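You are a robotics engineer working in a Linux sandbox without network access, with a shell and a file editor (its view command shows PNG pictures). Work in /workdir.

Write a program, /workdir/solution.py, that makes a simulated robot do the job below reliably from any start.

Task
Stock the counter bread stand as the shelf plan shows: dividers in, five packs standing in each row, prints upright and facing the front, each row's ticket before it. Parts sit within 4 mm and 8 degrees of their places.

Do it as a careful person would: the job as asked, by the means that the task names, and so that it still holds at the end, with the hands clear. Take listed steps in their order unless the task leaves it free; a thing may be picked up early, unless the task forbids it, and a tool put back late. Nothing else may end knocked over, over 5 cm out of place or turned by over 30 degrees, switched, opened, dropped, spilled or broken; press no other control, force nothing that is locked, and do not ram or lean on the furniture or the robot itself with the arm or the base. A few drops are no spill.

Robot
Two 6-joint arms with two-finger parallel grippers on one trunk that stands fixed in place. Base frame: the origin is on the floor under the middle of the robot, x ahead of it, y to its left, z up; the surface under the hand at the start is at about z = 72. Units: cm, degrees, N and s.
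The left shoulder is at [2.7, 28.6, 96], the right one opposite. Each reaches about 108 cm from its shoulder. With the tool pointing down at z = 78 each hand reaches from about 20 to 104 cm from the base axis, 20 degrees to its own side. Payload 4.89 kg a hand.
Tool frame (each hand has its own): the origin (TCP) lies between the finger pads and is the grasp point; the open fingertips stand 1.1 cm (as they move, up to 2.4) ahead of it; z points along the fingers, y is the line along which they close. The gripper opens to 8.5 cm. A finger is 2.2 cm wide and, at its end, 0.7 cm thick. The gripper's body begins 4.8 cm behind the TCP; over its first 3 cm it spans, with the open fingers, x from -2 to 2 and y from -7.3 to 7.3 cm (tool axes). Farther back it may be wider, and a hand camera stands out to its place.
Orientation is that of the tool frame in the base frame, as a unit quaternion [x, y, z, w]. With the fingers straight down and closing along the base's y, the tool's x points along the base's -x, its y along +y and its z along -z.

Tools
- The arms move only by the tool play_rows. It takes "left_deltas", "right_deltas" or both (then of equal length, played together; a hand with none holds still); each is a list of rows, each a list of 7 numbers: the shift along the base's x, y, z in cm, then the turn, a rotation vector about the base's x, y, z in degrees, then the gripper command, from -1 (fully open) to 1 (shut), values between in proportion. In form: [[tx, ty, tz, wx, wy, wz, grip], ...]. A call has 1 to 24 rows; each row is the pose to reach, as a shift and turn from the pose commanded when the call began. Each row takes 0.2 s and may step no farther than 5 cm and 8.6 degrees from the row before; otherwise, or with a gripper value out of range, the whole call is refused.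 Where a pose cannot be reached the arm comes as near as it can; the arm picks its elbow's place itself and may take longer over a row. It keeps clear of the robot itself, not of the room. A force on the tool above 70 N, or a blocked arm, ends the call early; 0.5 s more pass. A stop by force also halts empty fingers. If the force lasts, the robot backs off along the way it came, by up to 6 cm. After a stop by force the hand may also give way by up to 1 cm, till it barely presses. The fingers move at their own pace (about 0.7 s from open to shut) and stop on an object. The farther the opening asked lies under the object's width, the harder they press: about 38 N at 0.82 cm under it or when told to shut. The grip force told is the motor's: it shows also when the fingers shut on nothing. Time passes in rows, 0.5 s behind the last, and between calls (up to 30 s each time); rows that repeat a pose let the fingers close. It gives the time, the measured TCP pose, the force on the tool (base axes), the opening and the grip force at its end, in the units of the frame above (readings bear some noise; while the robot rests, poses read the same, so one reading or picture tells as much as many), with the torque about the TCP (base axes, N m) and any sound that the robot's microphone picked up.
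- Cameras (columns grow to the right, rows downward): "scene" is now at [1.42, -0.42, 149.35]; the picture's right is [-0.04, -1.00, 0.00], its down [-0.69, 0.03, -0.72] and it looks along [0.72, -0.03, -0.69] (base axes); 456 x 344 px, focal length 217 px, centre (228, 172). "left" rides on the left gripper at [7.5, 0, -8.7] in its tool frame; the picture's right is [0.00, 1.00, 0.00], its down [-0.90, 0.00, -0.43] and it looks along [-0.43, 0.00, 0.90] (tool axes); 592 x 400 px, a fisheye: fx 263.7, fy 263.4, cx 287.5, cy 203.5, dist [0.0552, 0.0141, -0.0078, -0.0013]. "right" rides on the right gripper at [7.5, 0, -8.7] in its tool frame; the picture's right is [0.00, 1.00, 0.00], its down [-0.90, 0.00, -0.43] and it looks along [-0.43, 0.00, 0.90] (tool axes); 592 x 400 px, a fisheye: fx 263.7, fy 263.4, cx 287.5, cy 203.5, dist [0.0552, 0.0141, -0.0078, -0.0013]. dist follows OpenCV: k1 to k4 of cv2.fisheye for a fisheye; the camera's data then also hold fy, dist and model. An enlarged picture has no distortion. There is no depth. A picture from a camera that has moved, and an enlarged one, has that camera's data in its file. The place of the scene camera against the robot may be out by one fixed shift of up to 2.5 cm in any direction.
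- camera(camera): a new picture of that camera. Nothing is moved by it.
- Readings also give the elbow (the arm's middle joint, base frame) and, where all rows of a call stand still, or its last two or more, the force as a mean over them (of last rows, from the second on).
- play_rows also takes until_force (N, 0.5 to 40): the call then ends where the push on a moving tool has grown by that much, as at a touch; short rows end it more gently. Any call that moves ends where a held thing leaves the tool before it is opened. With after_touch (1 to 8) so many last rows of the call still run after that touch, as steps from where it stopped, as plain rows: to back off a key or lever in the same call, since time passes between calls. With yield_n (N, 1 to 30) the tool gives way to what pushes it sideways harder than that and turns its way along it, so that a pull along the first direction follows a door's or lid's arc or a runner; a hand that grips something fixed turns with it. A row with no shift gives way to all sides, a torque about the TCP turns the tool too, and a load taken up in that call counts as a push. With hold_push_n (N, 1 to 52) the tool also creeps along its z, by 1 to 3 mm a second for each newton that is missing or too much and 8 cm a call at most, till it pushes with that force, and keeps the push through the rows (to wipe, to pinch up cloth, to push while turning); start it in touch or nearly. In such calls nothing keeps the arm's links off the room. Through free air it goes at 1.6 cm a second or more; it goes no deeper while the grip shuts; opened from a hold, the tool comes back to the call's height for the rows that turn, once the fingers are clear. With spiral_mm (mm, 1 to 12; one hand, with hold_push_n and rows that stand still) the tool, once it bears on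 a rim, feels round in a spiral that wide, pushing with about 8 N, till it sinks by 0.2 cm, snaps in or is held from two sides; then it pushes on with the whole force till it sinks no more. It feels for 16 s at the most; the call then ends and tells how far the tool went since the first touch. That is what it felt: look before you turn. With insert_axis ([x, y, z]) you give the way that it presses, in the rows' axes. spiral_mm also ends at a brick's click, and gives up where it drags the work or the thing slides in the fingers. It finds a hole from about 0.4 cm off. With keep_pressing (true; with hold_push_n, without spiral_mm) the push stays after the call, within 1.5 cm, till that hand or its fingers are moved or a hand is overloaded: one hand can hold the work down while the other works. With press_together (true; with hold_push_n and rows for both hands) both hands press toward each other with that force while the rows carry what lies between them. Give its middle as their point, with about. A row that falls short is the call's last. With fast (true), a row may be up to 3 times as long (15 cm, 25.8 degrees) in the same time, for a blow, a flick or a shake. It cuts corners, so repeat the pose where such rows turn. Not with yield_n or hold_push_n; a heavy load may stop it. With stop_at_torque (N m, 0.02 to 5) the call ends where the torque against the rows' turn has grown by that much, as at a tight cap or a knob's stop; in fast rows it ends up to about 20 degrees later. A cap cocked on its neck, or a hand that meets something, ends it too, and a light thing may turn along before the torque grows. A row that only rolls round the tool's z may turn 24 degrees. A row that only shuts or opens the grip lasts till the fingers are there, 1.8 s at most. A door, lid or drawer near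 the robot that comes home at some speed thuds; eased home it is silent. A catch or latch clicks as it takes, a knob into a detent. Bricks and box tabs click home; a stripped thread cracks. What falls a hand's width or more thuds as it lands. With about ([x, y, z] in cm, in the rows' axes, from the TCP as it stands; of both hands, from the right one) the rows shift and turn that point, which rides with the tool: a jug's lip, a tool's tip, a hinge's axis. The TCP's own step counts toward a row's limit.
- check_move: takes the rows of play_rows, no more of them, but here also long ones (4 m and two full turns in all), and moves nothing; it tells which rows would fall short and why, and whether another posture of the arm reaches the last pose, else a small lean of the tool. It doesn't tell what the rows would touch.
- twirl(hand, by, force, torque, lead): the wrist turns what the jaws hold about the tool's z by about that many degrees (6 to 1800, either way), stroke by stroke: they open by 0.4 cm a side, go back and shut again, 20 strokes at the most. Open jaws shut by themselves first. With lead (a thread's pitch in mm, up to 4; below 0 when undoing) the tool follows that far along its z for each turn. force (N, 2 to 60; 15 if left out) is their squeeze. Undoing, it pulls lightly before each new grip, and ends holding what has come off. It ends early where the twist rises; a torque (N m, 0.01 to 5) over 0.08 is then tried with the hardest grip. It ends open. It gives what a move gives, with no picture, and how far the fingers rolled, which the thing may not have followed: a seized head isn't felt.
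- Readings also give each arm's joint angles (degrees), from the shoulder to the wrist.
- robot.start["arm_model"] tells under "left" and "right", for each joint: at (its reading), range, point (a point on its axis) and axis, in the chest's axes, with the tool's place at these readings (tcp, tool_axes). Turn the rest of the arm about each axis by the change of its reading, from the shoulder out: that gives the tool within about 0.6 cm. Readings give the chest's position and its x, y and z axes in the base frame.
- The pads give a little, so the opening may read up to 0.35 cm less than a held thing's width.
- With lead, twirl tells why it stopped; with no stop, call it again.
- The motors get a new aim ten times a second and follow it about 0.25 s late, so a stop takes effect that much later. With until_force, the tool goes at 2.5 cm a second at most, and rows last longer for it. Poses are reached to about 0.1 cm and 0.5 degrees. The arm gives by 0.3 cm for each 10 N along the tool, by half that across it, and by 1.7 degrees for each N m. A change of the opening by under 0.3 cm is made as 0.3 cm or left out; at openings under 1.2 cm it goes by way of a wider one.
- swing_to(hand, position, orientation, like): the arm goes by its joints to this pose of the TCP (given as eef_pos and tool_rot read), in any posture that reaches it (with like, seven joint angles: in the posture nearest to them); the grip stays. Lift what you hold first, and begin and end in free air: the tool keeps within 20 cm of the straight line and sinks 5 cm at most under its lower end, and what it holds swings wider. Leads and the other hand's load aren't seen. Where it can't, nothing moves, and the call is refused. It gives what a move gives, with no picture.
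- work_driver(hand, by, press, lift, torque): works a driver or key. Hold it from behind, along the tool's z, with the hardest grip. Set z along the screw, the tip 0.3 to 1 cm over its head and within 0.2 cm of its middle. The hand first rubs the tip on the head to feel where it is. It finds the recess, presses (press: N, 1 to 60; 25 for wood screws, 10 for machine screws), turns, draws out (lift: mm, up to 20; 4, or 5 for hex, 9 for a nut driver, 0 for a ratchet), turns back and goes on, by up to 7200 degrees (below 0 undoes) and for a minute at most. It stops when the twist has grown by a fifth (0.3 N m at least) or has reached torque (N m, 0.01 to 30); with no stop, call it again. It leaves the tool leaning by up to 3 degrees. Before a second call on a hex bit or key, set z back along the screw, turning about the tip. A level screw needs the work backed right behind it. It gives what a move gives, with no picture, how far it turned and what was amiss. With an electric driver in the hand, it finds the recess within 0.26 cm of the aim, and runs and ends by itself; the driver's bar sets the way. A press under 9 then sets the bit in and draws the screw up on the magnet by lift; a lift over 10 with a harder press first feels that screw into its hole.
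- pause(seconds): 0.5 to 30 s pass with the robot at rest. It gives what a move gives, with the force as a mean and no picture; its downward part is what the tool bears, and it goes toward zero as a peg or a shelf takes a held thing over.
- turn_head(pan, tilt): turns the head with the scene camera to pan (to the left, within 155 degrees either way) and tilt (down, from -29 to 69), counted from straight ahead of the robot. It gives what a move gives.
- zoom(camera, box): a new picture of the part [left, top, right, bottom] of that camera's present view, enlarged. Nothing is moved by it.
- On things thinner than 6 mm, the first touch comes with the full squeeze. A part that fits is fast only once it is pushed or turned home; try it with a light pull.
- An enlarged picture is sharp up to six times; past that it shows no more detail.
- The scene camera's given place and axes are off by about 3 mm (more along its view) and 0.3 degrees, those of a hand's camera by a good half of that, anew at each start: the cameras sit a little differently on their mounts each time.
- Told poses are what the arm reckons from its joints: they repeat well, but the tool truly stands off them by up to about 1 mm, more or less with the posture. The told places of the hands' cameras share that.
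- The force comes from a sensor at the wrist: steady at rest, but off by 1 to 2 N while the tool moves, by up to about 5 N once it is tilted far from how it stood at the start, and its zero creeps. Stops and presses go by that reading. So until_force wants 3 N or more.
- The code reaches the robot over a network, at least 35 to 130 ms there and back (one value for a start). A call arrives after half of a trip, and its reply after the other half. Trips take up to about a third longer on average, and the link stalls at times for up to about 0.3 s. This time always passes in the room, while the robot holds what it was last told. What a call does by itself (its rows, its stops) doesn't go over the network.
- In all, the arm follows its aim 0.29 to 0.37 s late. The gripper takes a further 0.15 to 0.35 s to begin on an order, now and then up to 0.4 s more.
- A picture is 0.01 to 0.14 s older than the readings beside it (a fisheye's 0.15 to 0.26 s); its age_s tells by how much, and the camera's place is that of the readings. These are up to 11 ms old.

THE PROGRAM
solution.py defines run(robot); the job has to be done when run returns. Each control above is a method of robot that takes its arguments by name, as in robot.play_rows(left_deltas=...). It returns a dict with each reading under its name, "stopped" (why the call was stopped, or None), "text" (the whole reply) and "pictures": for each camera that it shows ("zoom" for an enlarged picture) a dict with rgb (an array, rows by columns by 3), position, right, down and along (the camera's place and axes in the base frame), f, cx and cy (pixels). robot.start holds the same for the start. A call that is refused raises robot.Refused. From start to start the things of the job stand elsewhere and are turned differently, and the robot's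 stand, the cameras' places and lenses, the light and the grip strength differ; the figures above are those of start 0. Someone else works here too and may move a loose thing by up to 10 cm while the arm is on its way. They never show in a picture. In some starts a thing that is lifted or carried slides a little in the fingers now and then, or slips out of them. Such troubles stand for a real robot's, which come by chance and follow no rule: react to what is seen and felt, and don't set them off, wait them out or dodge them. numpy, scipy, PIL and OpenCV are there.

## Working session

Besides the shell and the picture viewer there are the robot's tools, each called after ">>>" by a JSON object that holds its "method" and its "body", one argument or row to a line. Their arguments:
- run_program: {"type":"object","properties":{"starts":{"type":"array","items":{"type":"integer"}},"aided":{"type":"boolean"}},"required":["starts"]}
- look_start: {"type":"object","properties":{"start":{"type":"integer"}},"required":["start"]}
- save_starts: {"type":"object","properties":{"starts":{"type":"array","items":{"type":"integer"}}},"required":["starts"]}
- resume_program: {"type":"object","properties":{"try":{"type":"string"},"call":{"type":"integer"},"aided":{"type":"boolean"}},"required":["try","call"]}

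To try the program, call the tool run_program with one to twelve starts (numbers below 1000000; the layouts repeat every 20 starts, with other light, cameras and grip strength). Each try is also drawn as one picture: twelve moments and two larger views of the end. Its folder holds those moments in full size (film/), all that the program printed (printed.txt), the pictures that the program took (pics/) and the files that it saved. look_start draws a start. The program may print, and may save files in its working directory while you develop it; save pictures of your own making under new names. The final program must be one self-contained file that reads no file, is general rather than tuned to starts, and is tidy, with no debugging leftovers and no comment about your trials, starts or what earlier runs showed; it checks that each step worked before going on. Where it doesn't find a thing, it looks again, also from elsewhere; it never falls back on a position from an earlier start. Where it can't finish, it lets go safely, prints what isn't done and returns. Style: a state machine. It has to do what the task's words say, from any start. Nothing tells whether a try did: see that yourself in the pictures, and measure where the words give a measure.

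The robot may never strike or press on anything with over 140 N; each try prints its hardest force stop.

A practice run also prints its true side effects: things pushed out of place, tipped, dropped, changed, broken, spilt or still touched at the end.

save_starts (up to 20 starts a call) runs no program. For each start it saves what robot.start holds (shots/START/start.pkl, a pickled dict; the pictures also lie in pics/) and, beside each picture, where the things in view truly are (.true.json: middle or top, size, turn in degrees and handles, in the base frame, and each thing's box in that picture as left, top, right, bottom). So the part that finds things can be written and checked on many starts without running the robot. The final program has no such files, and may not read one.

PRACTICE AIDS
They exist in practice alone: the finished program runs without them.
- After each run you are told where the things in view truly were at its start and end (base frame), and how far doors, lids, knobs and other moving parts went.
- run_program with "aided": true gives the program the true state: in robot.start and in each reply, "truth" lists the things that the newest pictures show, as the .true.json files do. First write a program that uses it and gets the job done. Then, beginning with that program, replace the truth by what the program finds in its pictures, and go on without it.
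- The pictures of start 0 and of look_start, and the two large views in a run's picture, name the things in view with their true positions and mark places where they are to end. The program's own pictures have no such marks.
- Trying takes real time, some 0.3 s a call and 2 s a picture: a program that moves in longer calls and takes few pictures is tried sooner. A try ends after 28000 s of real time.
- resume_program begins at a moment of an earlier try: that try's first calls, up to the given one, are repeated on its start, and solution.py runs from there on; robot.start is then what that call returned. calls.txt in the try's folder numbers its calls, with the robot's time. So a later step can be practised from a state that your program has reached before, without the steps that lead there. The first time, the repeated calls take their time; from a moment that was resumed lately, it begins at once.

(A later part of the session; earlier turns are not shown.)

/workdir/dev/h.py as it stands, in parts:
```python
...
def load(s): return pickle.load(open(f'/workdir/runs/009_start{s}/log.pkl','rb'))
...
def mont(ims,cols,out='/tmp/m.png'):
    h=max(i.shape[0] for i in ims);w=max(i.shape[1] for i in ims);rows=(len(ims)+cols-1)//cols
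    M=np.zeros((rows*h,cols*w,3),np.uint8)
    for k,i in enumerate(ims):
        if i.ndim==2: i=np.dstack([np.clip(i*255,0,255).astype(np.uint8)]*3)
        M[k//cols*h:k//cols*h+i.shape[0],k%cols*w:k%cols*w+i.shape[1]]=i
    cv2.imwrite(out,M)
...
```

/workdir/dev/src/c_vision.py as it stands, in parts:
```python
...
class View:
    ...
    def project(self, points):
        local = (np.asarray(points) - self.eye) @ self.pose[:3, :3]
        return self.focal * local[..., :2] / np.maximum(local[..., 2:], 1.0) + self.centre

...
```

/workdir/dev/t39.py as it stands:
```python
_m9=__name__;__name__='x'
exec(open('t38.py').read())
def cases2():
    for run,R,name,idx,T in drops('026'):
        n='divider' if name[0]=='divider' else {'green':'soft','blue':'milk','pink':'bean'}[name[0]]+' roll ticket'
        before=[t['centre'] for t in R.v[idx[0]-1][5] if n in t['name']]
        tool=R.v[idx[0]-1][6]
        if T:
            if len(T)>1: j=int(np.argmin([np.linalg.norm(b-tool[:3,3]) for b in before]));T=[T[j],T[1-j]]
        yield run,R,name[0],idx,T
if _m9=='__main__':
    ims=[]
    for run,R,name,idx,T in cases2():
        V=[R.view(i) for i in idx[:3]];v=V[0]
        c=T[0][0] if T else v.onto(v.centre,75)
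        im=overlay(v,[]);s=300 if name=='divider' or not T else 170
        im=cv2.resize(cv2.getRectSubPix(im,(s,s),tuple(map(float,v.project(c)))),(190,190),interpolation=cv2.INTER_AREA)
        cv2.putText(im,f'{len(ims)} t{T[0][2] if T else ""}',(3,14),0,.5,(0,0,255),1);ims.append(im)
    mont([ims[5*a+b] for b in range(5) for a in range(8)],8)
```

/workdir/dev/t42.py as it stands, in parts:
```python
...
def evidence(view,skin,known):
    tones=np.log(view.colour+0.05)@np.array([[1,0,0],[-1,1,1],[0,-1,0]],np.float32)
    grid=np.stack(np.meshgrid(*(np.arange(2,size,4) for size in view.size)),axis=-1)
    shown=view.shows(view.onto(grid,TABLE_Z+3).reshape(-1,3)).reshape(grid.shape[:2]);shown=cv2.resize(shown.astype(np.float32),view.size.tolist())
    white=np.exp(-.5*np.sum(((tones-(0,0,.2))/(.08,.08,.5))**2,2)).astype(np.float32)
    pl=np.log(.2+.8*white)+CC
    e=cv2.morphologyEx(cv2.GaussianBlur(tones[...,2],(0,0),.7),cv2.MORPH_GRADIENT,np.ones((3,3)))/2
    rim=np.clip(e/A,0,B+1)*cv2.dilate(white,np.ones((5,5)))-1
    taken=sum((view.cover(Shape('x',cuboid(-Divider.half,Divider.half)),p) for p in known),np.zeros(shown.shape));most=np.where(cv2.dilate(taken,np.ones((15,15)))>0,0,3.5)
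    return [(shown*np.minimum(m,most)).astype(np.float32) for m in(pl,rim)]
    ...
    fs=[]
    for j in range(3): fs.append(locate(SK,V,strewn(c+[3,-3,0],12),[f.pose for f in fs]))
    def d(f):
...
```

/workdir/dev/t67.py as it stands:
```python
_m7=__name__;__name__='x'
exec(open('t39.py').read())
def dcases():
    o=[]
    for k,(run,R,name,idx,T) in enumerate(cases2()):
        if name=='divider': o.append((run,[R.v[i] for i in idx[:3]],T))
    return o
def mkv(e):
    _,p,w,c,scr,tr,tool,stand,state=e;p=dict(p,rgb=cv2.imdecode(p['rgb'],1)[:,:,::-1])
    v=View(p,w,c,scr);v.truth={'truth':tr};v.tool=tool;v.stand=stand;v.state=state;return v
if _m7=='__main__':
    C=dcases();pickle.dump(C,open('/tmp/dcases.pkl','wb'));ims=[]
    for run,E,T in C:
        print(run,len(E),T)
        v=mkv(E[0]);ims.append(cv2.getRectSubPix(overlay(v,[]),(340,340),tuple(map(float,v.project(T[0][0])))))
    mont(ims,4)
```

View /tmp/m.png

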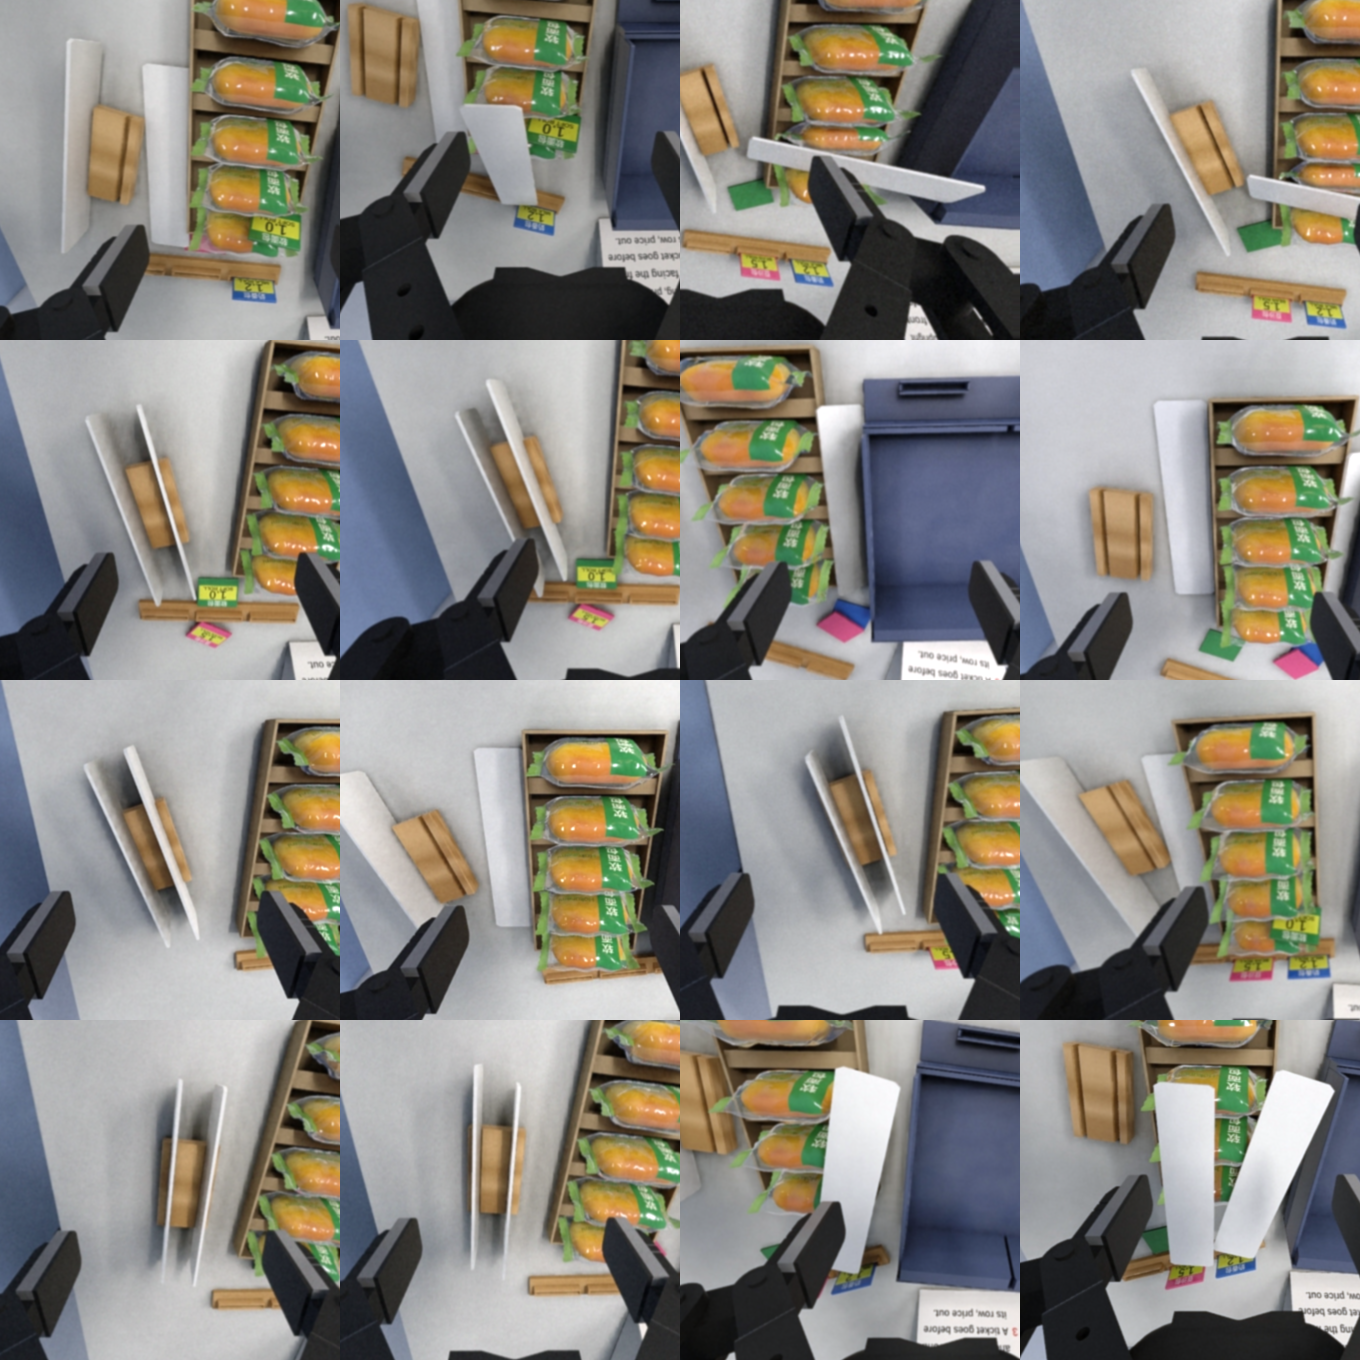

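```bash
cd /workdir/runs; ls -d 0[1-3]*_start* | wc -l; for f in $(grep -l "left the tool" */res.txt); do awk -v F=$f '/^[a-z]/{s=$0} /left the tool/{print F, "|", s, "|", substr($0,index($0,"(["),60)}' $f; done | cut -c1-170; grep -c "^tick_off" */res.txt | awk -F: '{s+=$2} END {print s}'; grep -c "^tick_off div" */res.txt | awk -F: '{s+=$2} END {print s}'
```

```text
124
015_start1/res.txt | grasp green pack 3 call 99 t 217.5 | ([77.31, -3.04, 79.77], [-0.6, -0.3, 1.5])
015_start1/res.txt | grasp blue pack 12 call 346 t 799.5 | ([64.04, 37.17, 77.8], [0.1, 0.6, 1.0])
015_start1/res.txt | carry blue pack 16 call 432 t 995.1 | ([83.08, 42.74, 80.77], [-0.3, -0.2, 0.3])
015_start12/res.txt | grasp blue pack 12 call 259 t 549.1 | ([63.82, 42.15, 77.71], [0.0, 0.4, 0.4])
020_start0/res.txt | grasp blue pack 13 call 308 t 684.2 | ([73.85, 40.97, 77.84], [-0.2, -0.6, 0.4]) TRUE [-6.84 46.1 
020_start0/res.txt | carry blue pack 13 call 311 t 691.4 | ([73.81, 40.94, 80.83], [-0.6, 0.0, -0.9]) TRUE [-6.73 46.01
020_start0/res.txt | grasp blue pack 13 call 327 t 709.6 | ([74.25, 40.86, 77.63], [-0.3, 0.6, 0.7]) TRUE [-6.44 46.13 
020_start13/res.txt | grasp blue pack 16 call 347 t 759.2 | ([80.62, 45.8, 77.85], [-0.6, -0.2, 0.5]) TRUE [ 9.82 43.29 
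020_start6/res.txt | grasp blue pack 12 call 271 t 596.3 | ([75.69, 36.7, 77.87], [-0.8, -0.3, -0.1]) TRUE [ 4.69 47.18
020_start7/res.txt | carry green pack 6 call 151 t 331.9 | ([77.07, -33.97, 90.06], [-0.3, -0.3, 0.4]) TRUE [ 10.19 -31
021_start10/res.txt | grasp blue pack 4 call 195 t 359.2 | ([59.59, 27.19, 77.75], [-0.8, -0.8, -1.3]) TRUE [-15.5   39
021_start10/res.txt | grasp blue pack 5 call 217 t 408.3 | ([64.58, 28.68, 77.78], [-0.5, 0.3, 0.1]) TRUE [-10.65  41.8
021_start10/res.txt | grasp blue pack 5 call 217 t 408.3 | ([64.58, 28.68, 77.81], [-0.7, 0.5, 0.3]) TRUE [-10.75  41.8
021_start11/res.txt | grasp blue pack 5 call 196 t 397.2 | ([64.55, 40.01, 77.68], [0.4, -0.3, 1.0]) TRUE [-7.37 44.42 
021_start11/res.txt | carry blue pack 5 call 201 t 408.4 | ([64.55, 40.0, 78.81], [0.3, 0.4, 0.1]) TRUE [-7.57 44.42  3
021_start16/res.txt | carry green pack 2 call 125 t 262.1 | ([62.55, -28.34, 80.87], [0.1, 0.6, 0.5]) TRUE [-13.5 -28.4 
021_start18/res.txt | grasp pink pack 4 call 164 t 326.1 | ([72.84, 20.58, 77.93], [1.5, -0.1, 0.6]) TRUE [-2.03 31.46 
021_start18/res.txt | grasp blue pack 4 call 198 t 374.5 | ([68.12, 33.76, 78.07], [-0.1, -0.7, 0.4]) TRUE [-5.29 43.45
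021_start19/res.txt | grasp blue pack 4 call 178 t 363.3 | ([67.26, 34.05, 77.9], [0.7, 1.1, 1.0]) TRUE [-4.66 42.86  3
021_start3/res.txt | grasp green pack 2 call 114 t 250.8 | ([66.6, -25.87, 77.84], [-0.8, -0.2, -0.7]) TRUE [ 28.79 -10
021_start3/res.txt | grasp green pack 2 call 114 t 250.8 | ([66.6, -25.87, 77.87], [-0.7, -0.4, -0.6]) TRUE [ 28.9  -11
021_start3/res.txt | grasp green pack 2 call 127 t 273.2 | ([66.94, -25.97, 77.79], [-0.9, -0.2, 0.0]) TRUE [ 28.73 -10
021_start3/res.txt | grasp green pack 4 call 205 t 464.1 | ([76.92, -25.27, 77.77], [-0.2, -0.3, -0.6]) TRUE [26.44 -0.
021_start3/res.txt | carry green pack 4 call 208 t 471.8 | ([76.91, -25.29, 80.76], [-1.9, -0.3, -1.2]) TRUE [26.34 -0.
021_start3/res.txt | insert blue pack 5 call 289 t 631.1 | ([81.7, -2.36, 81.7], [-0.2, 0.7, 0.4]) TRUE [3.57 0.51 9.  
021_start4/res.txt | carry green pack 5 call 208 t 448.5 | ([64.37, 4.07, 82.84], [0.9, -0.2, -0.2]) TRUE [ -6.85 -12.8
022_start15/res.txt | grasp blue pack 0 call 30 t 46.6 | ([73.77, 48.6, 77.72], [0.2, 0.0, -0.5]) TRUE [-4.66 47.02  
022_start15/res.txt | grasp blue pack 0 call 30 t 46.6 | ([73.76, 48.6, 77.71], [0.1, 0.0, -0.3]) TRUE [-4.66 47.02  
022_start15/res.txt | grasp blue pack 0 call 30 t 46.6 | ([73.77, 48.57, 77.7], [0.3, -0.2, -0.1]) TRUE [-4.66 47.12 
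022_start15/res.txt | grasp blue pack 0 call 30 t 46.6 | ([73.77, 48.57, 77.74], [0.3, -0.2, 0.0]) TRUE [-4.66 47.12 
022_start15/res.txt | grasp blue pack 0 call 30 t 46.6 | ([73.74, 48.57, 77.8], [0.2, -0.2, 0.2]) TRUE [-4.66 47.12  
022_start15/res.txt | grasp blue pack 0 call 30 t 46.6 | ([73.74, 48.56, 77.66], [0.9, -0.8, 0.8]) TRUE [-4.66 47.12 
022_start15/res.txt | grasp blue pack 0 call 30 t 46.6 | ([73.73, 48.56, 77.66], [0.8, -0.7, 0.8]) TRUE [-4.66 47.12 
022_start15/res.txt | grasp blue pack 0 call 30 t 46.6 | ([73.73, 48.56, 77.65], [1.0, -0.6, 0.6]) TRUE [-4.67 47.22 
023_start15/res.txt | grasp blue pack 0 call 30 t 46.2 | ([73.76, 48.54, 77.85], [0.0, 0.1, 1.8]) TRUE [-4.68 47.11  
023_start15/res.txt | grasp blue pack 0 call 30 t 46.2 | ([73.74, 48.56, 77.78], [0.6, -0.3, -0.4]) TRUE [-4.68 47.11
023_start15/res.txt | grasp blue pack 0 call 30 t 46.2 | ([73.81, 48.58, 77.78], [0.4, -0.3, -0.6]) TRUE [-4.68 47.01
024_start15/res.txt | grasp blue pack 0 call 30 t 45.2 | ([73.72, 48.61, 77.73], [-0.1, 0.3, 0.2]) TRUE [-4.69 47.11 
024_start15/res.txt | grasp blue pack 0 call 30 t 45.2 | ([73.7, 48.6, 77.6], [0.5, 0.5, 0.1]) TRUE [-4.79 47.11  3.7
024_start15/res.txt | grasp blue pack 0 call 30 t 45.2 | ([73.74, 48.63, 77.74], [0.2, -0.5, -0.5]) TRUE [-4.59 47.22
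025_start21/res.txt | carry blue pack 13 call 333 t 753.6 | ([68.97, 40.07, 80.96], [-0.6, -0.3, 0.6]) TRUE [-14.84  42.
025_start23/res.txt | grasp green pack 2 call 114 t 244.2 | ([66.62, -25.8, 77.89], [0.4, -0.3, 0.4]) TRUE [ 28.78 -10.9
025_start23/res.txt | grasp green pack 3 call 157 t 349.1 | ([71.77, -25.46, 77.87], [-0.1, -0.1, 0.3]) TRUE [27.61 -5.8
025_start24/res.txt | carry pink pack 5 call 263 t 566.7 | ([77.81, 30.18, 80.84], [1.2, -0.7, -0.6]) TRUE [  8.74 -12.
025_start24/res.txt | carry blue pack 12 call 412 t 916.3 | ([80.73, 12.97, 90.04], [1.0, -0.3, -0.2]) TRUE [-42.54  20.
025_start30/res.txt | carry blue pack 13 call 340 t 728.3 | ([64.21, 28.66, 78.7], [0.3, -1.1, 0.2]) TRUE [-11.14  41.75
025_start30/res.txt | carry blue pack 13 call 340 t 728.3 | ([64.19, 28.64, 86.15], [0.0, -1.2, 0.8]) TRUE [-11.7   41.3
025_start30/res.txt | carry green ticket 16 call 460 t 957.8 | ([76.5, -49.59, 89.99], [0.0, 0.2, 1.8]) TRUE [ 15.14 -43.53
025_start31/res.txt | grasp pink pack 8 call 202 t 432.7 | ([67.74, 28.28, 78.03], [-0.9, 0.7, 0.1]) TRUE [  8.62 -12.3
025_start31/res.txt | grasp pink pack 8 call 202 t 432.7 | ([67.74, 28.28, 78.04], [-1.0, 0.7, 0.3]) TRUE [  8.62 -12.3
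025_start31/res.txt | grasp pink pack 9 call 225 t 478.9 | ([72.81, 29.36, 77.93], [-0.6, 0.1, 0.3]) TRUE [  8.73 -12.3
025_start33/res.txt | grasp blue pack 12 call 280 t 620.4 | ([60.37, 46.86, 77.77], [0.7, -1.3, 0.0]) TRUE [-10.66  45.6
025_start33/res.txt | grasp blue pack 12 call 280 t 620.4 | ([60.39, 46.84, 77.8], [0.7, -1.3, 0.0]) TRUE [-10.66  45.64
025_start33/res.txt | grasp blue pack 12 call 280 t 620.4 | ([60.39, 46.83, 77.84], [0.6, -1.2, 0.1]) TRUE [-10.66  45.6
025_start33/res.txt | carry blue pack 15 call 350 t 769.4 | ([75.34, 41.76, 90.05], [0.6, -0.7, 0.2]) TRUE [ 3.95 42.74 
025_start36/res.txt | grasp blue pack 12 call 288 t 669.8 | ([63.6, 42.57, 77.7], [-0.9, -0.6, 0.3]) TRUE [-15.1   42.87
025_start36/res.txt | grasp blue pack 15 call 355 t 817.7 | ([78.3, 45.6, 77.76], [0.3, -0.7, 0.2]) TRUE [-0.45 46.41  3
025_start38/res.txt | grasp blue pack 13 call 319 t 718.5 | ([73.1, 35.24, 77.95], [-0.2, 0.1, -1.7]) TRUE [-0.35 44.85 
025_start39/res.txt | carry green pack 5 call 143 t 306.9 | ([78.9, -36.62, 89.93], [-0.2, -0.7, 1.2]) TRUE [  4.11 -28.
025_start39/res.txt | grasp pink pack 9 call 231 t 508.9 | ([77.94, 22.54, 78.09], [-0.3, 0.0, 0.8]) TRUE [  8.7  -12.4
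025_start39/res.txt | carry blue pack 12 call 299 t 654.3 | ([66.85, 34.24, 80.92], [-0.1, 0.0, -0.2]) TRUE [-5.25 42.55
026_start7/res.txt | carry blue ticket 0 call 49 t 95.3 | ([87.37, -35.42, 80.62], [-0.2, -0.3, -0.5]) TRUE [ 17.96 -2
027_start11/res.txt | grasp blue pack 3 call 252 t 622.6 | ([59.48, 38.4, 77.72], [-0.5, 1.2, 0.6]) TRUE [-12.2   42.78
027_start13/res.txt | grasp blue pack 4 call 176 t 410.3 | ([60.71, 46.87, 77.76], [-0.2, -0.1, 0.2]) TRUE [-10.13  45.
027_start13/res.txt | grasp blue pack 4 call 176 t 410.3 | ([60.69, 46.88, 77.75], [-0.2, -0.1, 0.0]) TRUE [-10.13  45.
027_start19/res.txt | grasp green pack 2 call 100 t 227.8 | ([62.91, -38.27, 77.88], [-0.4, -1.1, 0.8]) TRUE [-11.16 -28
027_start19/res.txt | grasp green pack 3 call 122 t 275.2 | ([69.27, -37.88, 77.77], [0.0, -0.2, 0.4]) TRUE [ -5.99 -28.
027_start19/res.txt | grasp green pack 3 call 122 t 275.2 | ([69.27, -37.87, 77.82], [-0.1, -0.3, 0.3]) TRUE [ -5.79 -28
027_start19/res.txt | grasp green pack 3 call 122 t 275.2 | ([69.26, -37.87, 77.83], [-0.1, 0.4, 0.5]) TRUE [ -5.89 -28.
027_start19/res.txt | grasp green pack 3 call 122 t 275.2 | ([69.26, -37.87, 77.86], [0.1, -0.1, 0.0]) TRUE [ -5.79 -28.
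027_start19/res.txt | grasp blue pack 4 call 155 t 344.4 | ([67.18, 34.15, 77.83], [-0.3, 0.7, 0.4]) TRUE [-4.69 42.75 
027_start19/res.txt | grasp blue pack 4 call 155 t 344.4 | ([67.19, 34.15, 77.8], [-0.1, 0.9, 0.6]) TRUE [-4.59 42.75  
027_start5/res.txt | grasp blue pack 3 call 414 t 1048.4 | ([66.61, 29.72, 77.81], [0.3, 1.6, 0.6]) TRUE [-2.57 45.64  
029_start11/res.txt | grasp green pack 6 call 242 t 530.1 | ([77.41, -33.93, 80.8], [-1.1, 0.8, -0.1]) TRUE [  7.31 -29.
029_start11/res.txt | enter green ticket 9 call 525 t 1207.7 | ([58.93, 8.11, 80.53], [0.4, 0.4, 1.1]) TRUE [-12.33  12.59 
029_start13/res.txt | grasp green pack 5 call 243 t 529.4 | ([66.36, -26.74, 76.32], [1.8, -0.6, 1.5]) TRUE [ -8.43 -30.
029_start13/res.txt | grasp blue pack 7 call 346 t 777.6 | ([60.69, 46.87, 77.7], [-0.3, -0.1, 0.2]) TRUE [-10.16  45.7
029_start13/res.txt | grasp blue pack 7 call 346 t 777.6 | ([60.7, 46.87, 77.74], [-0.9, -0.1, 0.3]) TRUE [-10.07  45.6
029_start13/res.txt | grasp blue pack 7 call 346 t 777.6 | ([60.68, 46.87, 77.69], [-0.3, -0.1, -0.1]) TRUE [-10.07  45
029_start19/res.txt | grasp green pack 3 call 158 t 354.6 | ([74.45, -37.59, 77.81], [-1.1, 0.5, 0.7]) TRUE [ -0.8 -28.7
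029_start19/res.txt | grasp green pack 3 call 158 t 354.6 | ([74.46, -37.6, 77.83], [-0.8, 1.1, 0.3]) TRUE [ -0.5  -28.7
029_start19/res.txt | grasp green pack 4 call 191 t 419.5 | ([79.29, -37.19, 77.92], [-0.4, 0.1, 1.0]) TRUE [  4.33 -28.
029_start19/res.txt | grasp green pack 4 call 191 t 419.5 | ([79.3, -37.19, 77.97], [-0.7, 0.1, 0.6]) TRUE [  4.43 -28.6
029_start19/res.txt | grasp green pack 4 call 191 t 419.5 | ([79.28, -37.2, 78.0], [-0.1, 0.3, -0.3]) TRUE [  4.23 -28.5
029_start19/res.txt | grasp green pack 5 call 226 t 486.1 | ([84.12, -36.85, 77.9], [-0.1, 0.0, 0.1]) TRUE [  8.99 -28.5
029_start19/res.txt | grasp blue pack 6 call 770 t 1795.1 | ([70.27, 26.67, 80.67], [0.4, 0.9, 1.6]) TRUE [-1.95 35.13  
029_start5/res.txt | take_over blue pack 5 call 362 t 814.5 | ([67.68, 0.57, 104.16], [0.2, 3.2, 3.2]) TRUE [-1.71 16.12 2
029_start5/res.txt | take_over blue pack 5 call 362 t 814.5 | ([67.66, 0.56, 104.2], [-0.7, 2.1, 1.7]) TRUE [-1.71 16.12 2
029_start5/res.txt | grasp blue pack 7 call 420 t 939.8 | ([66.71, 29.68, 77.76], [0.3, 1.7, 0.7]) TRUE [-2.74 45.63  
029_start5/res.txt | grasp blue pack 8 call 475 t 1047.9 | ([76.11, 33.83, 77.67], [0.4, 1.4, 1.7]) TRUE [ 6.71 49.73  
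029_start5/res.txt | grasp blue pack 9 call 555 t 1218.7 | ([67.34, 25.65, 78.28], [-4.0, 1.1, 1.0]) TRUE [-4.11 44.55 
029_start5/res.txt | grasp blue pack 9 call 555 t 1218.7 | ([67.37, 25.66, 80.34], [-4.3, 1.2, 0.2]) TRUE [-4.21 44.75 
030_start40/res.txt | grasp green pack 2 call 81 t 168.1 | ([67.55, -35.98, 77.92], [0.2, -0.3, 0.2]) 
030_start40/res.txt | grasp green pack 3 call 105 t 216.8 | ([72.6, -35.21, 77.75], [0.1, -0.3, 0.2]) 
030_start40/res.txt | grasp green pack 3 call 105 t 216.8 | ([72.6, -35.2, 77.77], [0.2, -0.2, 0.2]) 
030_start40/res.txt | grasp green pack 5 call 151 t 308.9 | ([82.8, -33.97, 77.76], [0.1, 0.3, -0.3]) 
030_start40/res.txt | grasp green pack 5 call 151 t 308.9 | ([82.8, -33.97, 77.78], [-0.2, 0.3, 0.1]) 
030_start40/res.txt | grasp green pack 5 call 151 t 308.9 | ([82.79, -33.98, 77.78], [-0.5, 0.3, 0.3]) 
030_start40/res.txt | grasp green pack 5 call 151 t 308.9 | ([82.77, -33.99, 77.82], [0.2, 0.3, 0.2]) 
030_start40/res.txt | grasp green pack 6 call 182 t 367.1 | ([87.72, -33.59, 77.76], [0.9, 0.1, 0.3]) 
030_start40/res.txt | grasp pink pack 8 call 231 t 471.6 | ([74.34, 27.37, 77.88], [0.0, -0.6, 0.3]) 
030_start40/res.txt | carry pink pack 10 call 277 t 568.0 | ([84.43, 29.34, 80.89], [-0.6, 0.9, -0.2]) 
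030_start40/res.txt | grasp blue pack 12 call 327 t 682.9 | ([68.48, 41.59, 78.02], [0.3, 1.1, 2.2]) 
030_start40/res.txt | grasp blue pack 16 call 416 t 859.4 | ([88.39, 41.75, 77.79], [-0.7, 0.6, -0.9]) 
030_start40/res.txt | enter blue ticket 18 call 476 t 994.0 | ([64.66, -4.36, 84.75], [-0.2, 0.9, 1.2]) 
030_start42/res.txt | grasp green pack 4 call 126 t 275.8 | ([68.58, -29.25, 77.81], [-0.2, -0.2, 0.6]) 
030_start42/res.txt | grasp green pack 4 call 126 t 275.8 | ([68.6, -29.26, 77.84], [0.2, 0.7, 0.9]) 
030_start42/res.txt | grasp pink pack 9 call 237 t 517.9 | ([80.23, 32.11, 77.94], [-0.1, 0.2, -0.2]) 
030_start42/res.txt | grasp blue pack 12 call 299 t 658.1 | ([72.55, 46.52, 77.75], [0.5, 0.2, -0.6]) 
030_start42/res.txt | grasp blue pack 12 call 299 t 658.1 | ([72.55, 46.51, 77.73], [0.8, -0.1, -0.5]) 
030_start42/res.txt | grasp blue pack 12 call 299 t 658.1 | ([72.56, 46.49, 77.67], [0.6, -0.4, -0.3]) 
030_start42/res.txt | grasp blue pack 12 call 299 t 658.1 | ([72.56, 46.48, 77.7], [0.9, -0.5, 0.1]) 
030_start42/res.txt | grasp blue pack 15 call 369 t 803.4 | ([87.77, 43.39, 77.9], [1.4, 0.9, 0.0]) 
030_start43/res.txt | carry green pack 2 call 215 t 462.8 | ([71.41, -25.35, 80.82], [0.4, 0.4, -0.2]) 
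030_start43/res.txt | grasp blue pack 3 call 449 t 970.2 | ([72.18, 43.1, 77.76], [-0.1, 0.1, 0.7]) 
030_start43/res.txt | carry blue ticket 4 call 636 t 1380.4 | ([105.27, -23.9, 89.61], [0.2, -0.1, 0.6]) 
030_start44/res.txt | grasp green pack 2 call 81 t 173.8 | ([60.12, -25.91, 77.9], [-0.3, -0.5, -0.8]) 
030_start44/res.txt | grasp green pack 6 call 252 t 545.6 | ([64.29, 3.91, 79.92], [0.7, -0.6, 0.7]) 
030_start44/res.txt | grasp pink pack 7 call 283 t 605.9 | ([72.65, 29.53, 77.77], [0.5, 0.3, 0.4]) 
030_start44/res.txt | grasp blue pack 14 call 433 t 932.7 | ([80.51, 42.55, 77.93], [0.6, -0.1, -0.6]) 
030_start44/res.txt | carry blue ticket 18 call 538 t 1183.3 | ([90.23, -16.79, 90.01], [0.1, 0.2, 0.2]) 
030_start45/res.txt | grasp green pack 3 call 106 t 235.0 | ([61.58, -45.2, 77.75], [-0.5, -0.5, 0.3]) 
030_start45/res.txt | grasp blue pack 12 call 308 t 692.6 | ([56.94, 25.76, 77.8], [-0.5, 0.3, 0.9]) 
030_start46/res.txt | carry green pack 2 call 91 t 190.8 | ([62.81, -38.77, 80.86], [-0.8, 0.8, 0.4]) 
030_start46/res.txt | grasp pink pack 7 call 212 t 460.5 | ([73.16, 23.32, 77.95], [-0.4, 0.0, 0.2]) 
030_start46/res.txt | carry pink pack 10 call 284 t 611.0 | ([88.17, 21.06, 89.92], [-0.9, -0.2, -0.2]) 
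030_start48/res.txt | carry green pack 2 call 90 t 187.9 | ([58.8, -28.27, 80.79], [0.4, 0.2, -0.4]) 
030_start50/res.txt | grasp blue pack 14 call 341 t 736.0 | ([68.53, 30.19, 77.68], [-0.6, 0.5, 0.8]) 
030_start51/res.txt | carry green pack 6 call 209 t 435.1 | ([75.99, -30.26, 89.91], [-0.5, 0.0, -1.0]) 
032_start11/res.txt | grasp green pack 2 call 146 t 299.6 | ([51.66, -24.51, 74.06], [-1.6, 1.0, 3.5]) TRUE [-16.62 -20.
032_start13/res.txt | grasp pink pack 7 call 368 t 851.1 | ([59.85, 34.86, 77.94], [-0.9, -0.4, -0.1]) TRUE [-11.72  33
032_start13/res.txt | carry pink pack 7 call 378 t 871.7 | ([59.82, 34.85, 80.95], [-1.1, -0.2, -0.3]) TRUE [-11.61  33
032_start19/res.txt | take_over green pack 2 call 137 t 330.0 | ([67.67, 0.58, 104.17], [0.6, 0.9, 1.0]) TRUE [-5.3   9.24 3
032_start19/res.txt | grasp green pack 4 call 217 t 525.9 | ([74.46, -36.58, 79.15], [-0.2, 0.4, 0.9]) TRUE [ -0.56 -27.
032_start19/res.txt | grasp pink pack 7 call 293 t 702.2 | ([67.69, 21.19, 77.85], [-0.4, 1.1, 0.7]) TRUE [-4.68 30.35 
032_start19/res.txt | grasp pink pack 7 call 293 t 702.2 | ([67.69, 21.19, 77.88], [-0.2, 0.6, 0.4]) TRUE [-4.58 30.35 
032_start19/res.txt | grasp pink pack 7 call 314 t 761.4 | ([66.32, 21.25, 77.89], [-0.8, 0.0, 0.3]) TRUE [-5.3  30.08 
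032_start19/res.txt | grasp pink pack 7 call 314 t 761.4 | ([66.32, 21.26, 77.92], [-0.6, 0.3, 0.4]) TRUE [-5.29 30.18 
032_start19/res.txt | grasp pink pack 7 call 314 t 761.4 | ([66.32, 21.26, 77.95], [-0.7, 0.0, 0.8]) TRUE [-5.29 30.18 
032_start19/res.txt | grasp pink pack 7 call 314 t 761.4 | ([66.33, 21.27, 77.97], [-0.3, 0.5, 0.7]) TRUE [-5.29 30.18 
033_start52/res.txt | grasp green pack 5 call 151 t 336.4 | ([72.61, -27.74, 77.84], [-0.2, 0.0, 0.3]) 
033_start52/res.txt | grasp green pack 5 call 151 t 336.4 | ([72.61, -27.74, 77.87], [0.1, 0.4, 0.2]) 
033_start52/res.txt | grasp green pack 5 call 151 t 336.4 | ([72.63, -27.75, 77.91], [0.0, 0.3, 0.2]) 
033_start52/res.txt | grasp pink pack 8 call 227 t 504.4 | ([72.94, 32.11, 77.99], [-0.7, -0.6, -1.0]) 
033_start52/res.txt | grasp blue pack 14 call 366 t 809.4 | ([73.11, 45.14, 77.92], [-0.6, -0.9, -0.6]) 
033_start52/res.txt | carry green ticket 17 call 444 t 983.6 | ([64.31, -0.13, 89.12], [-0.3, 0.3, -0.2]) 
033_start52/res.txt | carry pink ticket 19 call 518 t 1183.0 | ([87.4, -34.67, 80.66], [-0.7, 0.0, -0.8]) 
033_start53/res.txt | grasp green pack 2 call 91 t 192.6 | ([53.7, -29.78, 77.83], [0.3, -0.7, 1.1]) 
033_start53/res.txt | grasp blue pack 15 call 383 t 854.1 | ([75.78, 45.95, 77.79], [-0.7, -1.6, 0.6]) 
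033_start53/res.txt | grasp blue pack 15 call 383 t 854.1 | ([75.77, 45.97, 77.85], [-0.6, -1.6, 0.8]) 
033_start56/res.txt | grasp blue pack 12 call 320 t 699.1 | ([63.9, 42.64, 77.89], [0.0, 0.2, 0.5]) 
033_start56/res.txt | enter green ticket 17 call 440 t 965.3 | ([65.14, 12.36, 83.55], [-0.4, -0.6, 0.2]) 
033_start57/res.txt | grasp blue pack 12 call 373 t 804.5 | ([63.07, 43.08, 77.87], [-0.3, 0.8, 1.2]) 
033_start64/res.txt | grasp green pack 5 call 281 t 656.6 | ([67.21, -0.67, 76.4], [-0.5, 0.9, -1.8]) 
033_start64/res.txt | grasp blue pack 14 call 532 t 1239.8 | ([80.64, 42.73, 77.88], [0.5, -0.7, -0.3]) 
033_start64/res.txt | grasp blue pack 14 call 532 t 1239.8 | ([80.64, 42.72, 77.91], [0.7, -0.8, -0.3]) 
036_start62/res.txt | grasp green pack 3 call 117 t 251.5 | ([63.63, -28.96, 77.72], [0.0, -0.1, 0.8]) 
036_start65/res.txt | grasp green pack 2 call 95 t 207.3 | ([56.62, -45.47, 77.78], [0.4, -0.3, 0.8]) 
036_start65/res.txt | carry green pack 2 call 101 t 223.5 | ([59.18, -42.0, 90.05], [-0.4, -0.2, 0.2]) 
036_start65/res.txt | grasp green pack 3 call 138 t 309.1 | ([61.69, -45.32, 77.9], [0.7, 0.2, 1.4]) 
036_start65/res.txt | grasp green pack 3 call 138 t 309.1 | ([61.71, -45.31, 77.94], [0.7, -0.2, 1.2]) 
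036_start65/res.txt | grasp pink pack 7 call 238 t 537.4 | ([62.34, 14.24, 77.87], [0.8, 0.1, 1.0]) 
036_start65/res.txt | grasp pink pack 7 call 238 t 537.4 | ([62.34, 14.23, 77.89], [0.3, 0.1, 1.3]) 
036_start65/res.txt | grasp pink pack 7 call 238 t 537.4 | ([62.34, 14.22, 77.93], [0.0, -0.3, 2.0]) 
036_start65/res.txt | grasp pink pack 8 call 270 t 604.1 | ([66.98, 16.24, 77.95], [0.4, 0.6, 1.7]) 
036_start65/res.txt | grasp pink pack 9 call 297 t 661.5 | ([71.68, 18.27, 77.85], [0.0, 0.6, 0.9]) 
036_start65/res.txt | grasp pink pack 10 call 321 t 719.9 | ([76.11, 20.98, 78.08], [-0.6, 0.4, -0.3]) 
036_start65/res.txt | grasp pink pack 10 call 321 t 719.9 | ([76.11, 20.98, 78.09], [-0.3, 0.6, -0.2]) 
036_start65/res.txt | grasp blue pack 13 call 395 t 892.8 | ([61.79, 27.68, 77.71], [-0.2, 0.6, 0.1]) 
036_start66/res.txt | back_out divider 0 call 72 t 141.0 | ([73.49, -4.8, 89.65], [0.5, 0.3, -0.8]) 
036_start66/res.txt | carry divider 0 call 92 t 175.1 | ([74.12, -10.95, 88.07], [0.0, 0.3, 0.1]) 
036_start67/res.txt | grasp blue pack 12 call 317 t 717.6 | ([63.35, 38.05, 77.79], [0.3, -0.2, 0.7]) 
036_start69/res.txt | grasp blue pack 13 call 338 t 749.0 | ([67.37, 33.39, 77.76], [0.1, 0.8, 1.4]) 
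036_start70/res.txt | grasp blue pack 14 call 437 t 921.3 | ([68.8, 30.11, 77.71], [-1.0, 0.0, -0.7]) 
036_start70/res.txt | grasp blue pack 14 call 437 t 921.3 | ([68.81, 30.1, 77.67], [-0.5, 1.2, -0.4]) 
036_start72/res.txt | grasp blue pack 12 call 314 t 730.5 | ([63.89, 42.05, 77.75], [-0.2, 0.4, 0.2]) 
036_start73/res.txt | grasp blue pack 12 call 314 t 689.9 | ([60.01, 47.21, 77.75], [-0.3, -0.5, -0.3]) 
036_start83/res.txt | grasp blue pack 13 call 447 t 1049.9 | ([77.13, 43.16, 77.71], [-0.3, 0.0, 0.5]) 
036_start83/res.txt | carry pink ticket 19 call 730 t 1870.9 | ([101.5, -29.98, 89.41], [0.8, 0.1, -0.7]) 
1036
152
```

```bash
cd /workdir/runs; grep -v "view\|stand " 036_start66/res.txt | cut -c1-150 | head -70
```

```text
prepare  0 call 0 t 0.0
survey  0 call 12 t 16.4
read_plan  0 call 21 t 24.6
true_up divider 0 call 21 t 24.6
   aim 0.05 0.92 0.9
   aim 0.12 0.94 0.94
choose divider 0 call 32 t 54.8
find divider 0 call 32 t 54.8
approach divider 0 call 35 t 64.1
   leg right 0 0.5 0.0 0 2
aim divider 0 call 36 t 68.0
   part divider 1.0 at [ -0.15 -43.34   3.3 ] roll,lean [-0.  0.] yaw 17.4 
grasp divider 0 call 37 t 68.0
   seize 0.0 0.29 22.0 [0.5 0.6 0.5]
carry divider 0 call 41 t 79.4
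align divider 0 call 43 t 85.5
   part divider 0.48 at [ 1.96  0.13 14.35] roll,lean [ 0.1 -0.1] yaw 0.1 
enter divider 0 call 44 t 85.5
perch divider 0 call 45 t 87.9
   STOP call 46 stopped in row 18 (right hand): the force on the tool change ([73.41, -4.75, 82.7], [1.0, 0.5, 0.2]) 
   STOP call 47 stopped in row 3 (right hand): the force on the tool changed ([73.39, -4.75, 82.7], [0.5, 0.5, 0.2]) 
   STOP call 48 stopped in row 3 (right hand): the force on the tool changed ([73.41, -4.74, 82.69], [0.2, 0.5, 1.5]) 
   sag 3.04 [0.2 0.5 1.5] 
back_out divider 0 call 48 t 94.6
carry divider 0 call 49 t 97.2
align divider 0 call 51 t 101.0
   part divider 0.49 at [ 1.94 -0.05 14.4 ] roll,lean [-0.1 -0.2] yaw 0.1 
enter divider 0 call 52 t 101.0
perch divider 0 call 53 t 103.5
   STOP call 54 stopped in row 18 (right hand): the force on the tool change ([73.72, -4.65, 82.71], [-0.3, -0.2, 0.0]) 
   STOP call 55 stopped in row 3 (right hand): the force on the tool changed ([73.74, -4.65, 82.7], [0.6, 0.2, 1.2]) 
   STOP call 56 stopped in row 3 (right hand): the force on the tool changed ([73.75, -4.64, 82.7], [-0.1, -0.3, -0.4]) 
   sag 3.05 [-0.1 -0.3 -0.4] 
back_out divider 0 call 56 t 110.2
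carry divider 0 call 57 t 112.8
align divider 0 call 59 t 116.7
   part divider 0.48 at [ 2.17 -0.04 14.45] roll,lean [-0.1  0.1] yaw 0.0 
enter divider 0 call 60 t 116.7
perch divider 0 call 61 t 119.0
   STOP call 62 stopped in row 17 (right hand): the force on the tool change ([73.4, -4.64, 82.69], [0.9, 0.8, 1.8]) 
   STOP call 63 stopped in row 3 (right hand): the force on the tool changed ([73.4, -4.61, 82.69], [1.1, 1.0, 0.8]) 
   STOP call 64 stopped in row 3 (right hand): the force on the tool changed ([73.4, -4.6, 82.69], [1.1, 1.0, 0.8]) 
   sag 3.04 [1.1 1.  0.8] 
back_out divider 0 call 64 t 125.6
carry divider 0 call 65 t 128.1
align divider 0 call 67 t 132.0
   part divider 0.5 at [ 1.89 -0.05 14.43] roll,lean [ 0.1 -0.2] yaw -0.1 
enter divider 0 call 68 t 132.0
perch divider 0 call 69 t 134.4
   STOP call 70 stopped in row 18 (right hand): the force on the tool change ([73.49, -4.83, 82.7], [-0.4, 1.5, 1.1]) 
   STOP call 71 stopped in row 3 (right hand): the force on the tool changed ([73.49, -4.82, 82.7], [0.0, 0.8, 1.1]) 
   STOP call 72 stopped in row 3 (right hand): the force on the tool changed ([73.49, -4.81, 82.7], [-0.5, 1.0, 1.0]) 
   sag 3.05 [-0.5  1.   1. ] 
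back_out divider 0 call 72 t 141.0
   STOP call 73 stopped in row 9 (right hand): the held thing left the tool; ([73.49, -4.8, 89.65], [0.5, 0.3, -0.8]) 
carry divider 0 call 73 t 143.6
lost divider 0 call 74 t 145.3
trace divider 0 call 74 t 145.3
find divider 0 call 74 t 145.3
approach divider 0 call 86 t 160.1
   leg right 0 0.53 0.0 0 1
aim divider 0 call 87 t 163.7
   part divider 1.0 at [  0.96 -46.71   3.3 ] roll,lean [0. 0.] yaw 17.4 
grasp divider 0 call 88 t 163.7
   seize 0.0 0.29 21.8 [ 0.5  1.1 -0.9]
carry divider 0 call 92 t 175.1
   STOP call 94 stopped in row 18 (right hand): the held thing left the tool ([74.12, -10.95, 88.07], [0.0, 0.3, 0.1]) 
lost divider 0 call 94 t 180.9
trace divider 0 call 94 t 180.9
find divider 0 call 94 t 180.9
```

```bash
cd /workdir/dev; sed -i 's/\[f.pose for f in fs\]))/[(SK,f.pose) for f in fs]))/; s/,p) for p in known)/,p) for _,p in known)/' t42.py; time python t42.py
```

```text
3 | 49 [-0.   0.6  0.2] t66/85 | 24 [-0.  -0.8  0.3] t15/0 | 7 [ -2.3 -15.   -1.8] t39/85
4 | 19 [ 4.6 -8.7  6.6] t64/88 | 6 [ 2.6 -7.4 14.5] t66/88 | 4 [ 9.6 -2.3 -0.6] t50/88
8 | 28 [-0.6  1.2  0.4] t32/123 | 11 [ 5.3 -9.3  3. ] t73/0 | 12 [-7.8 -7.2 -1.1] t72/123
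9 | 22 [ 0.2  0.5 -0.2] t22/11 | 10 [-2.7  2.7 11.4] t90/11 | 10 [2.2 5.8 2.2] t41/123
13 | 28 [-1.1 -0.1  3.6] t30/11 | 15 [3.3 0.4 4.1] t13/0 | 13 [-5.7  1.9  4.5] t82/11
14 | 22 [-1.9 -1.1  4.3] t38/11 | 14 [2.7 0.5 4.6] t3/11 | 2 [-8.1 20.   0.9] t46/11
18 | 28 [ -9.5   5.8 -13.8] t62/128 | 17 [-13.1  16.   -1.6] t38/128 | 15 [ 6.8 16.1 -8.3] t82/128
19 | 29 [-0.3  1.  -0.1] t68/90 | 19 [  3.9 -17.1  16.3] t44/128 | 15 [ 11.6 -12.8   0.8] t42/90
23 | 29 [-0.1  0.2  0.3] t2/0 | 13 [-7.8 -0.3 15. ] t89/0 | 12 [ 5.8 -9.7 -5.1] t71/0
24 | 48 [ 0.1  0.9 -0.1] t68/90 | 24 [-0.2  0.8  0. ] t9/11 | 17 [ 11.2   3.4 -14.3] t87/90
28 | 25 [-1.1 -0.1 -2.2] t18/0 | 20 [-11.    3.4 -12.2] t70/0 | 19 [-1.2 -0.5  2.7] t20/0
29 | 26 [-0.  -1.1  0.1] t61/90 | 20 [ 0.3 -1.1  0.4] t21/0 | 8 [  9.4  -3.9 -18.9] t72/90
33 | 28 [-0.2  0.3 -0.3] t10/0 | 16 [-0.4  1.  -4.4] t25/0 | 13 [-4.  14.7  6.7] t45/0
34 | 27 [-0.1  0.   0.4] t2/0 | 20 [-1.   0.8 -4.6] t19/0 | 20 [ -6.5 -14.5  -1.4] t78/0
38 | 49 [0.  0.1 0. ] t89/89 | 30 [-12.3  13.6   3.7] t68/89 | 8 [ 1.  13.6  0.9] t52/89
39 | 63 [ 0.  -0.2  0. ] t87/89 | 24 [-4.8 13.   9.8] t83/89 | 6 [  7.7  -4.6 -14.3] t58/88
real	0m43.679s
user	1m16.193s
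sys	0m2.139s
```

View /tmp/m.png

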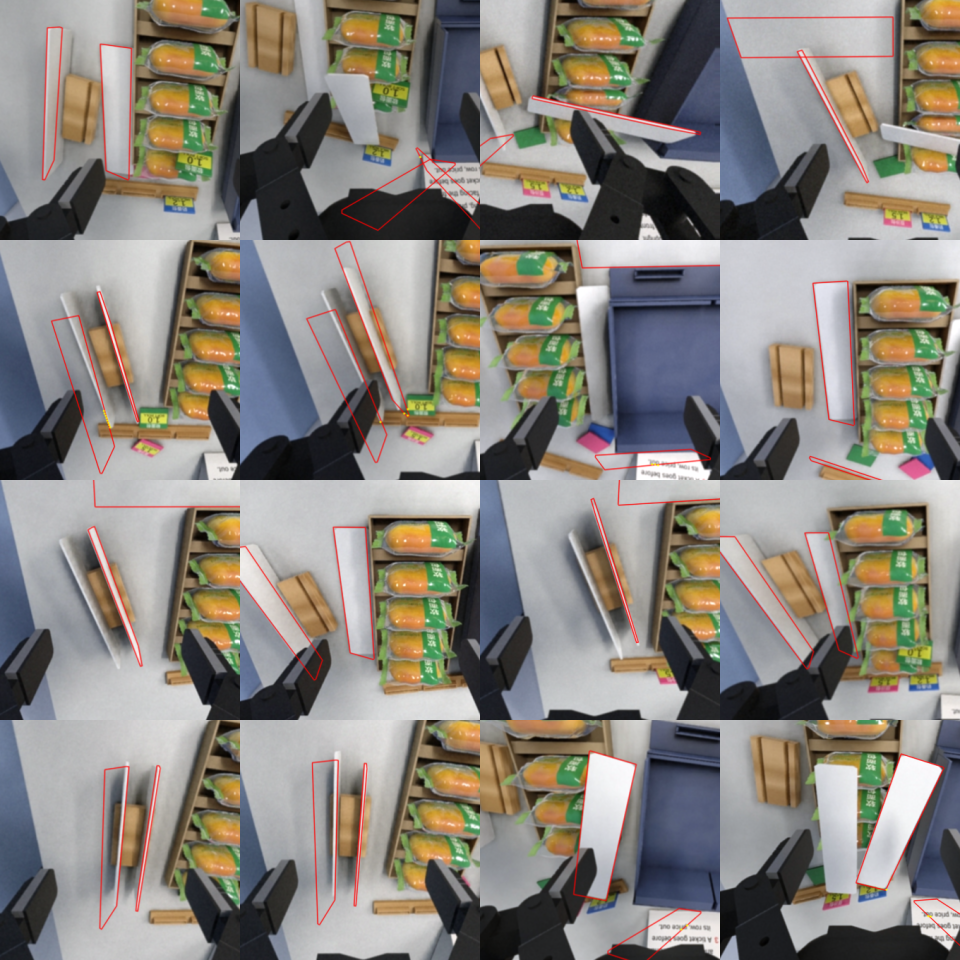

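```bash
cd /workdir/dev; cat > t68.py <<'E'
__name__='x'
exec(open('t67.py').read())
C=pickle.load(open('/tmp/dcases.pkl','rb'));ims=[]
for k in (0,1,6,7,9,11,12):
    run,E,T=C[k];v=mkv(E[0]);c=tuple(map(float,v.project(T[0][0])))
    t=cv2.GaussianBlur(np.log(v.colour+0.05)@np.array([[1,0,0],[-1,1,1],[0,-1,0]],np.float32),(0,0),1.2)
    for m in (t[...,0]/.08+.5,-t[...,1]/.1+.5,(t[...,2]-.05)/.5+.5):
        ims.append(cv2.resize(cv2.getRectSubPix(m,(300,300),c),(180,180),interpolation=cv2.INTER_AREA))
mont([ims[3*a+b] for b in range(3) for a in range(7)],7)
E
python t68.py
```

```text
(no output)
```

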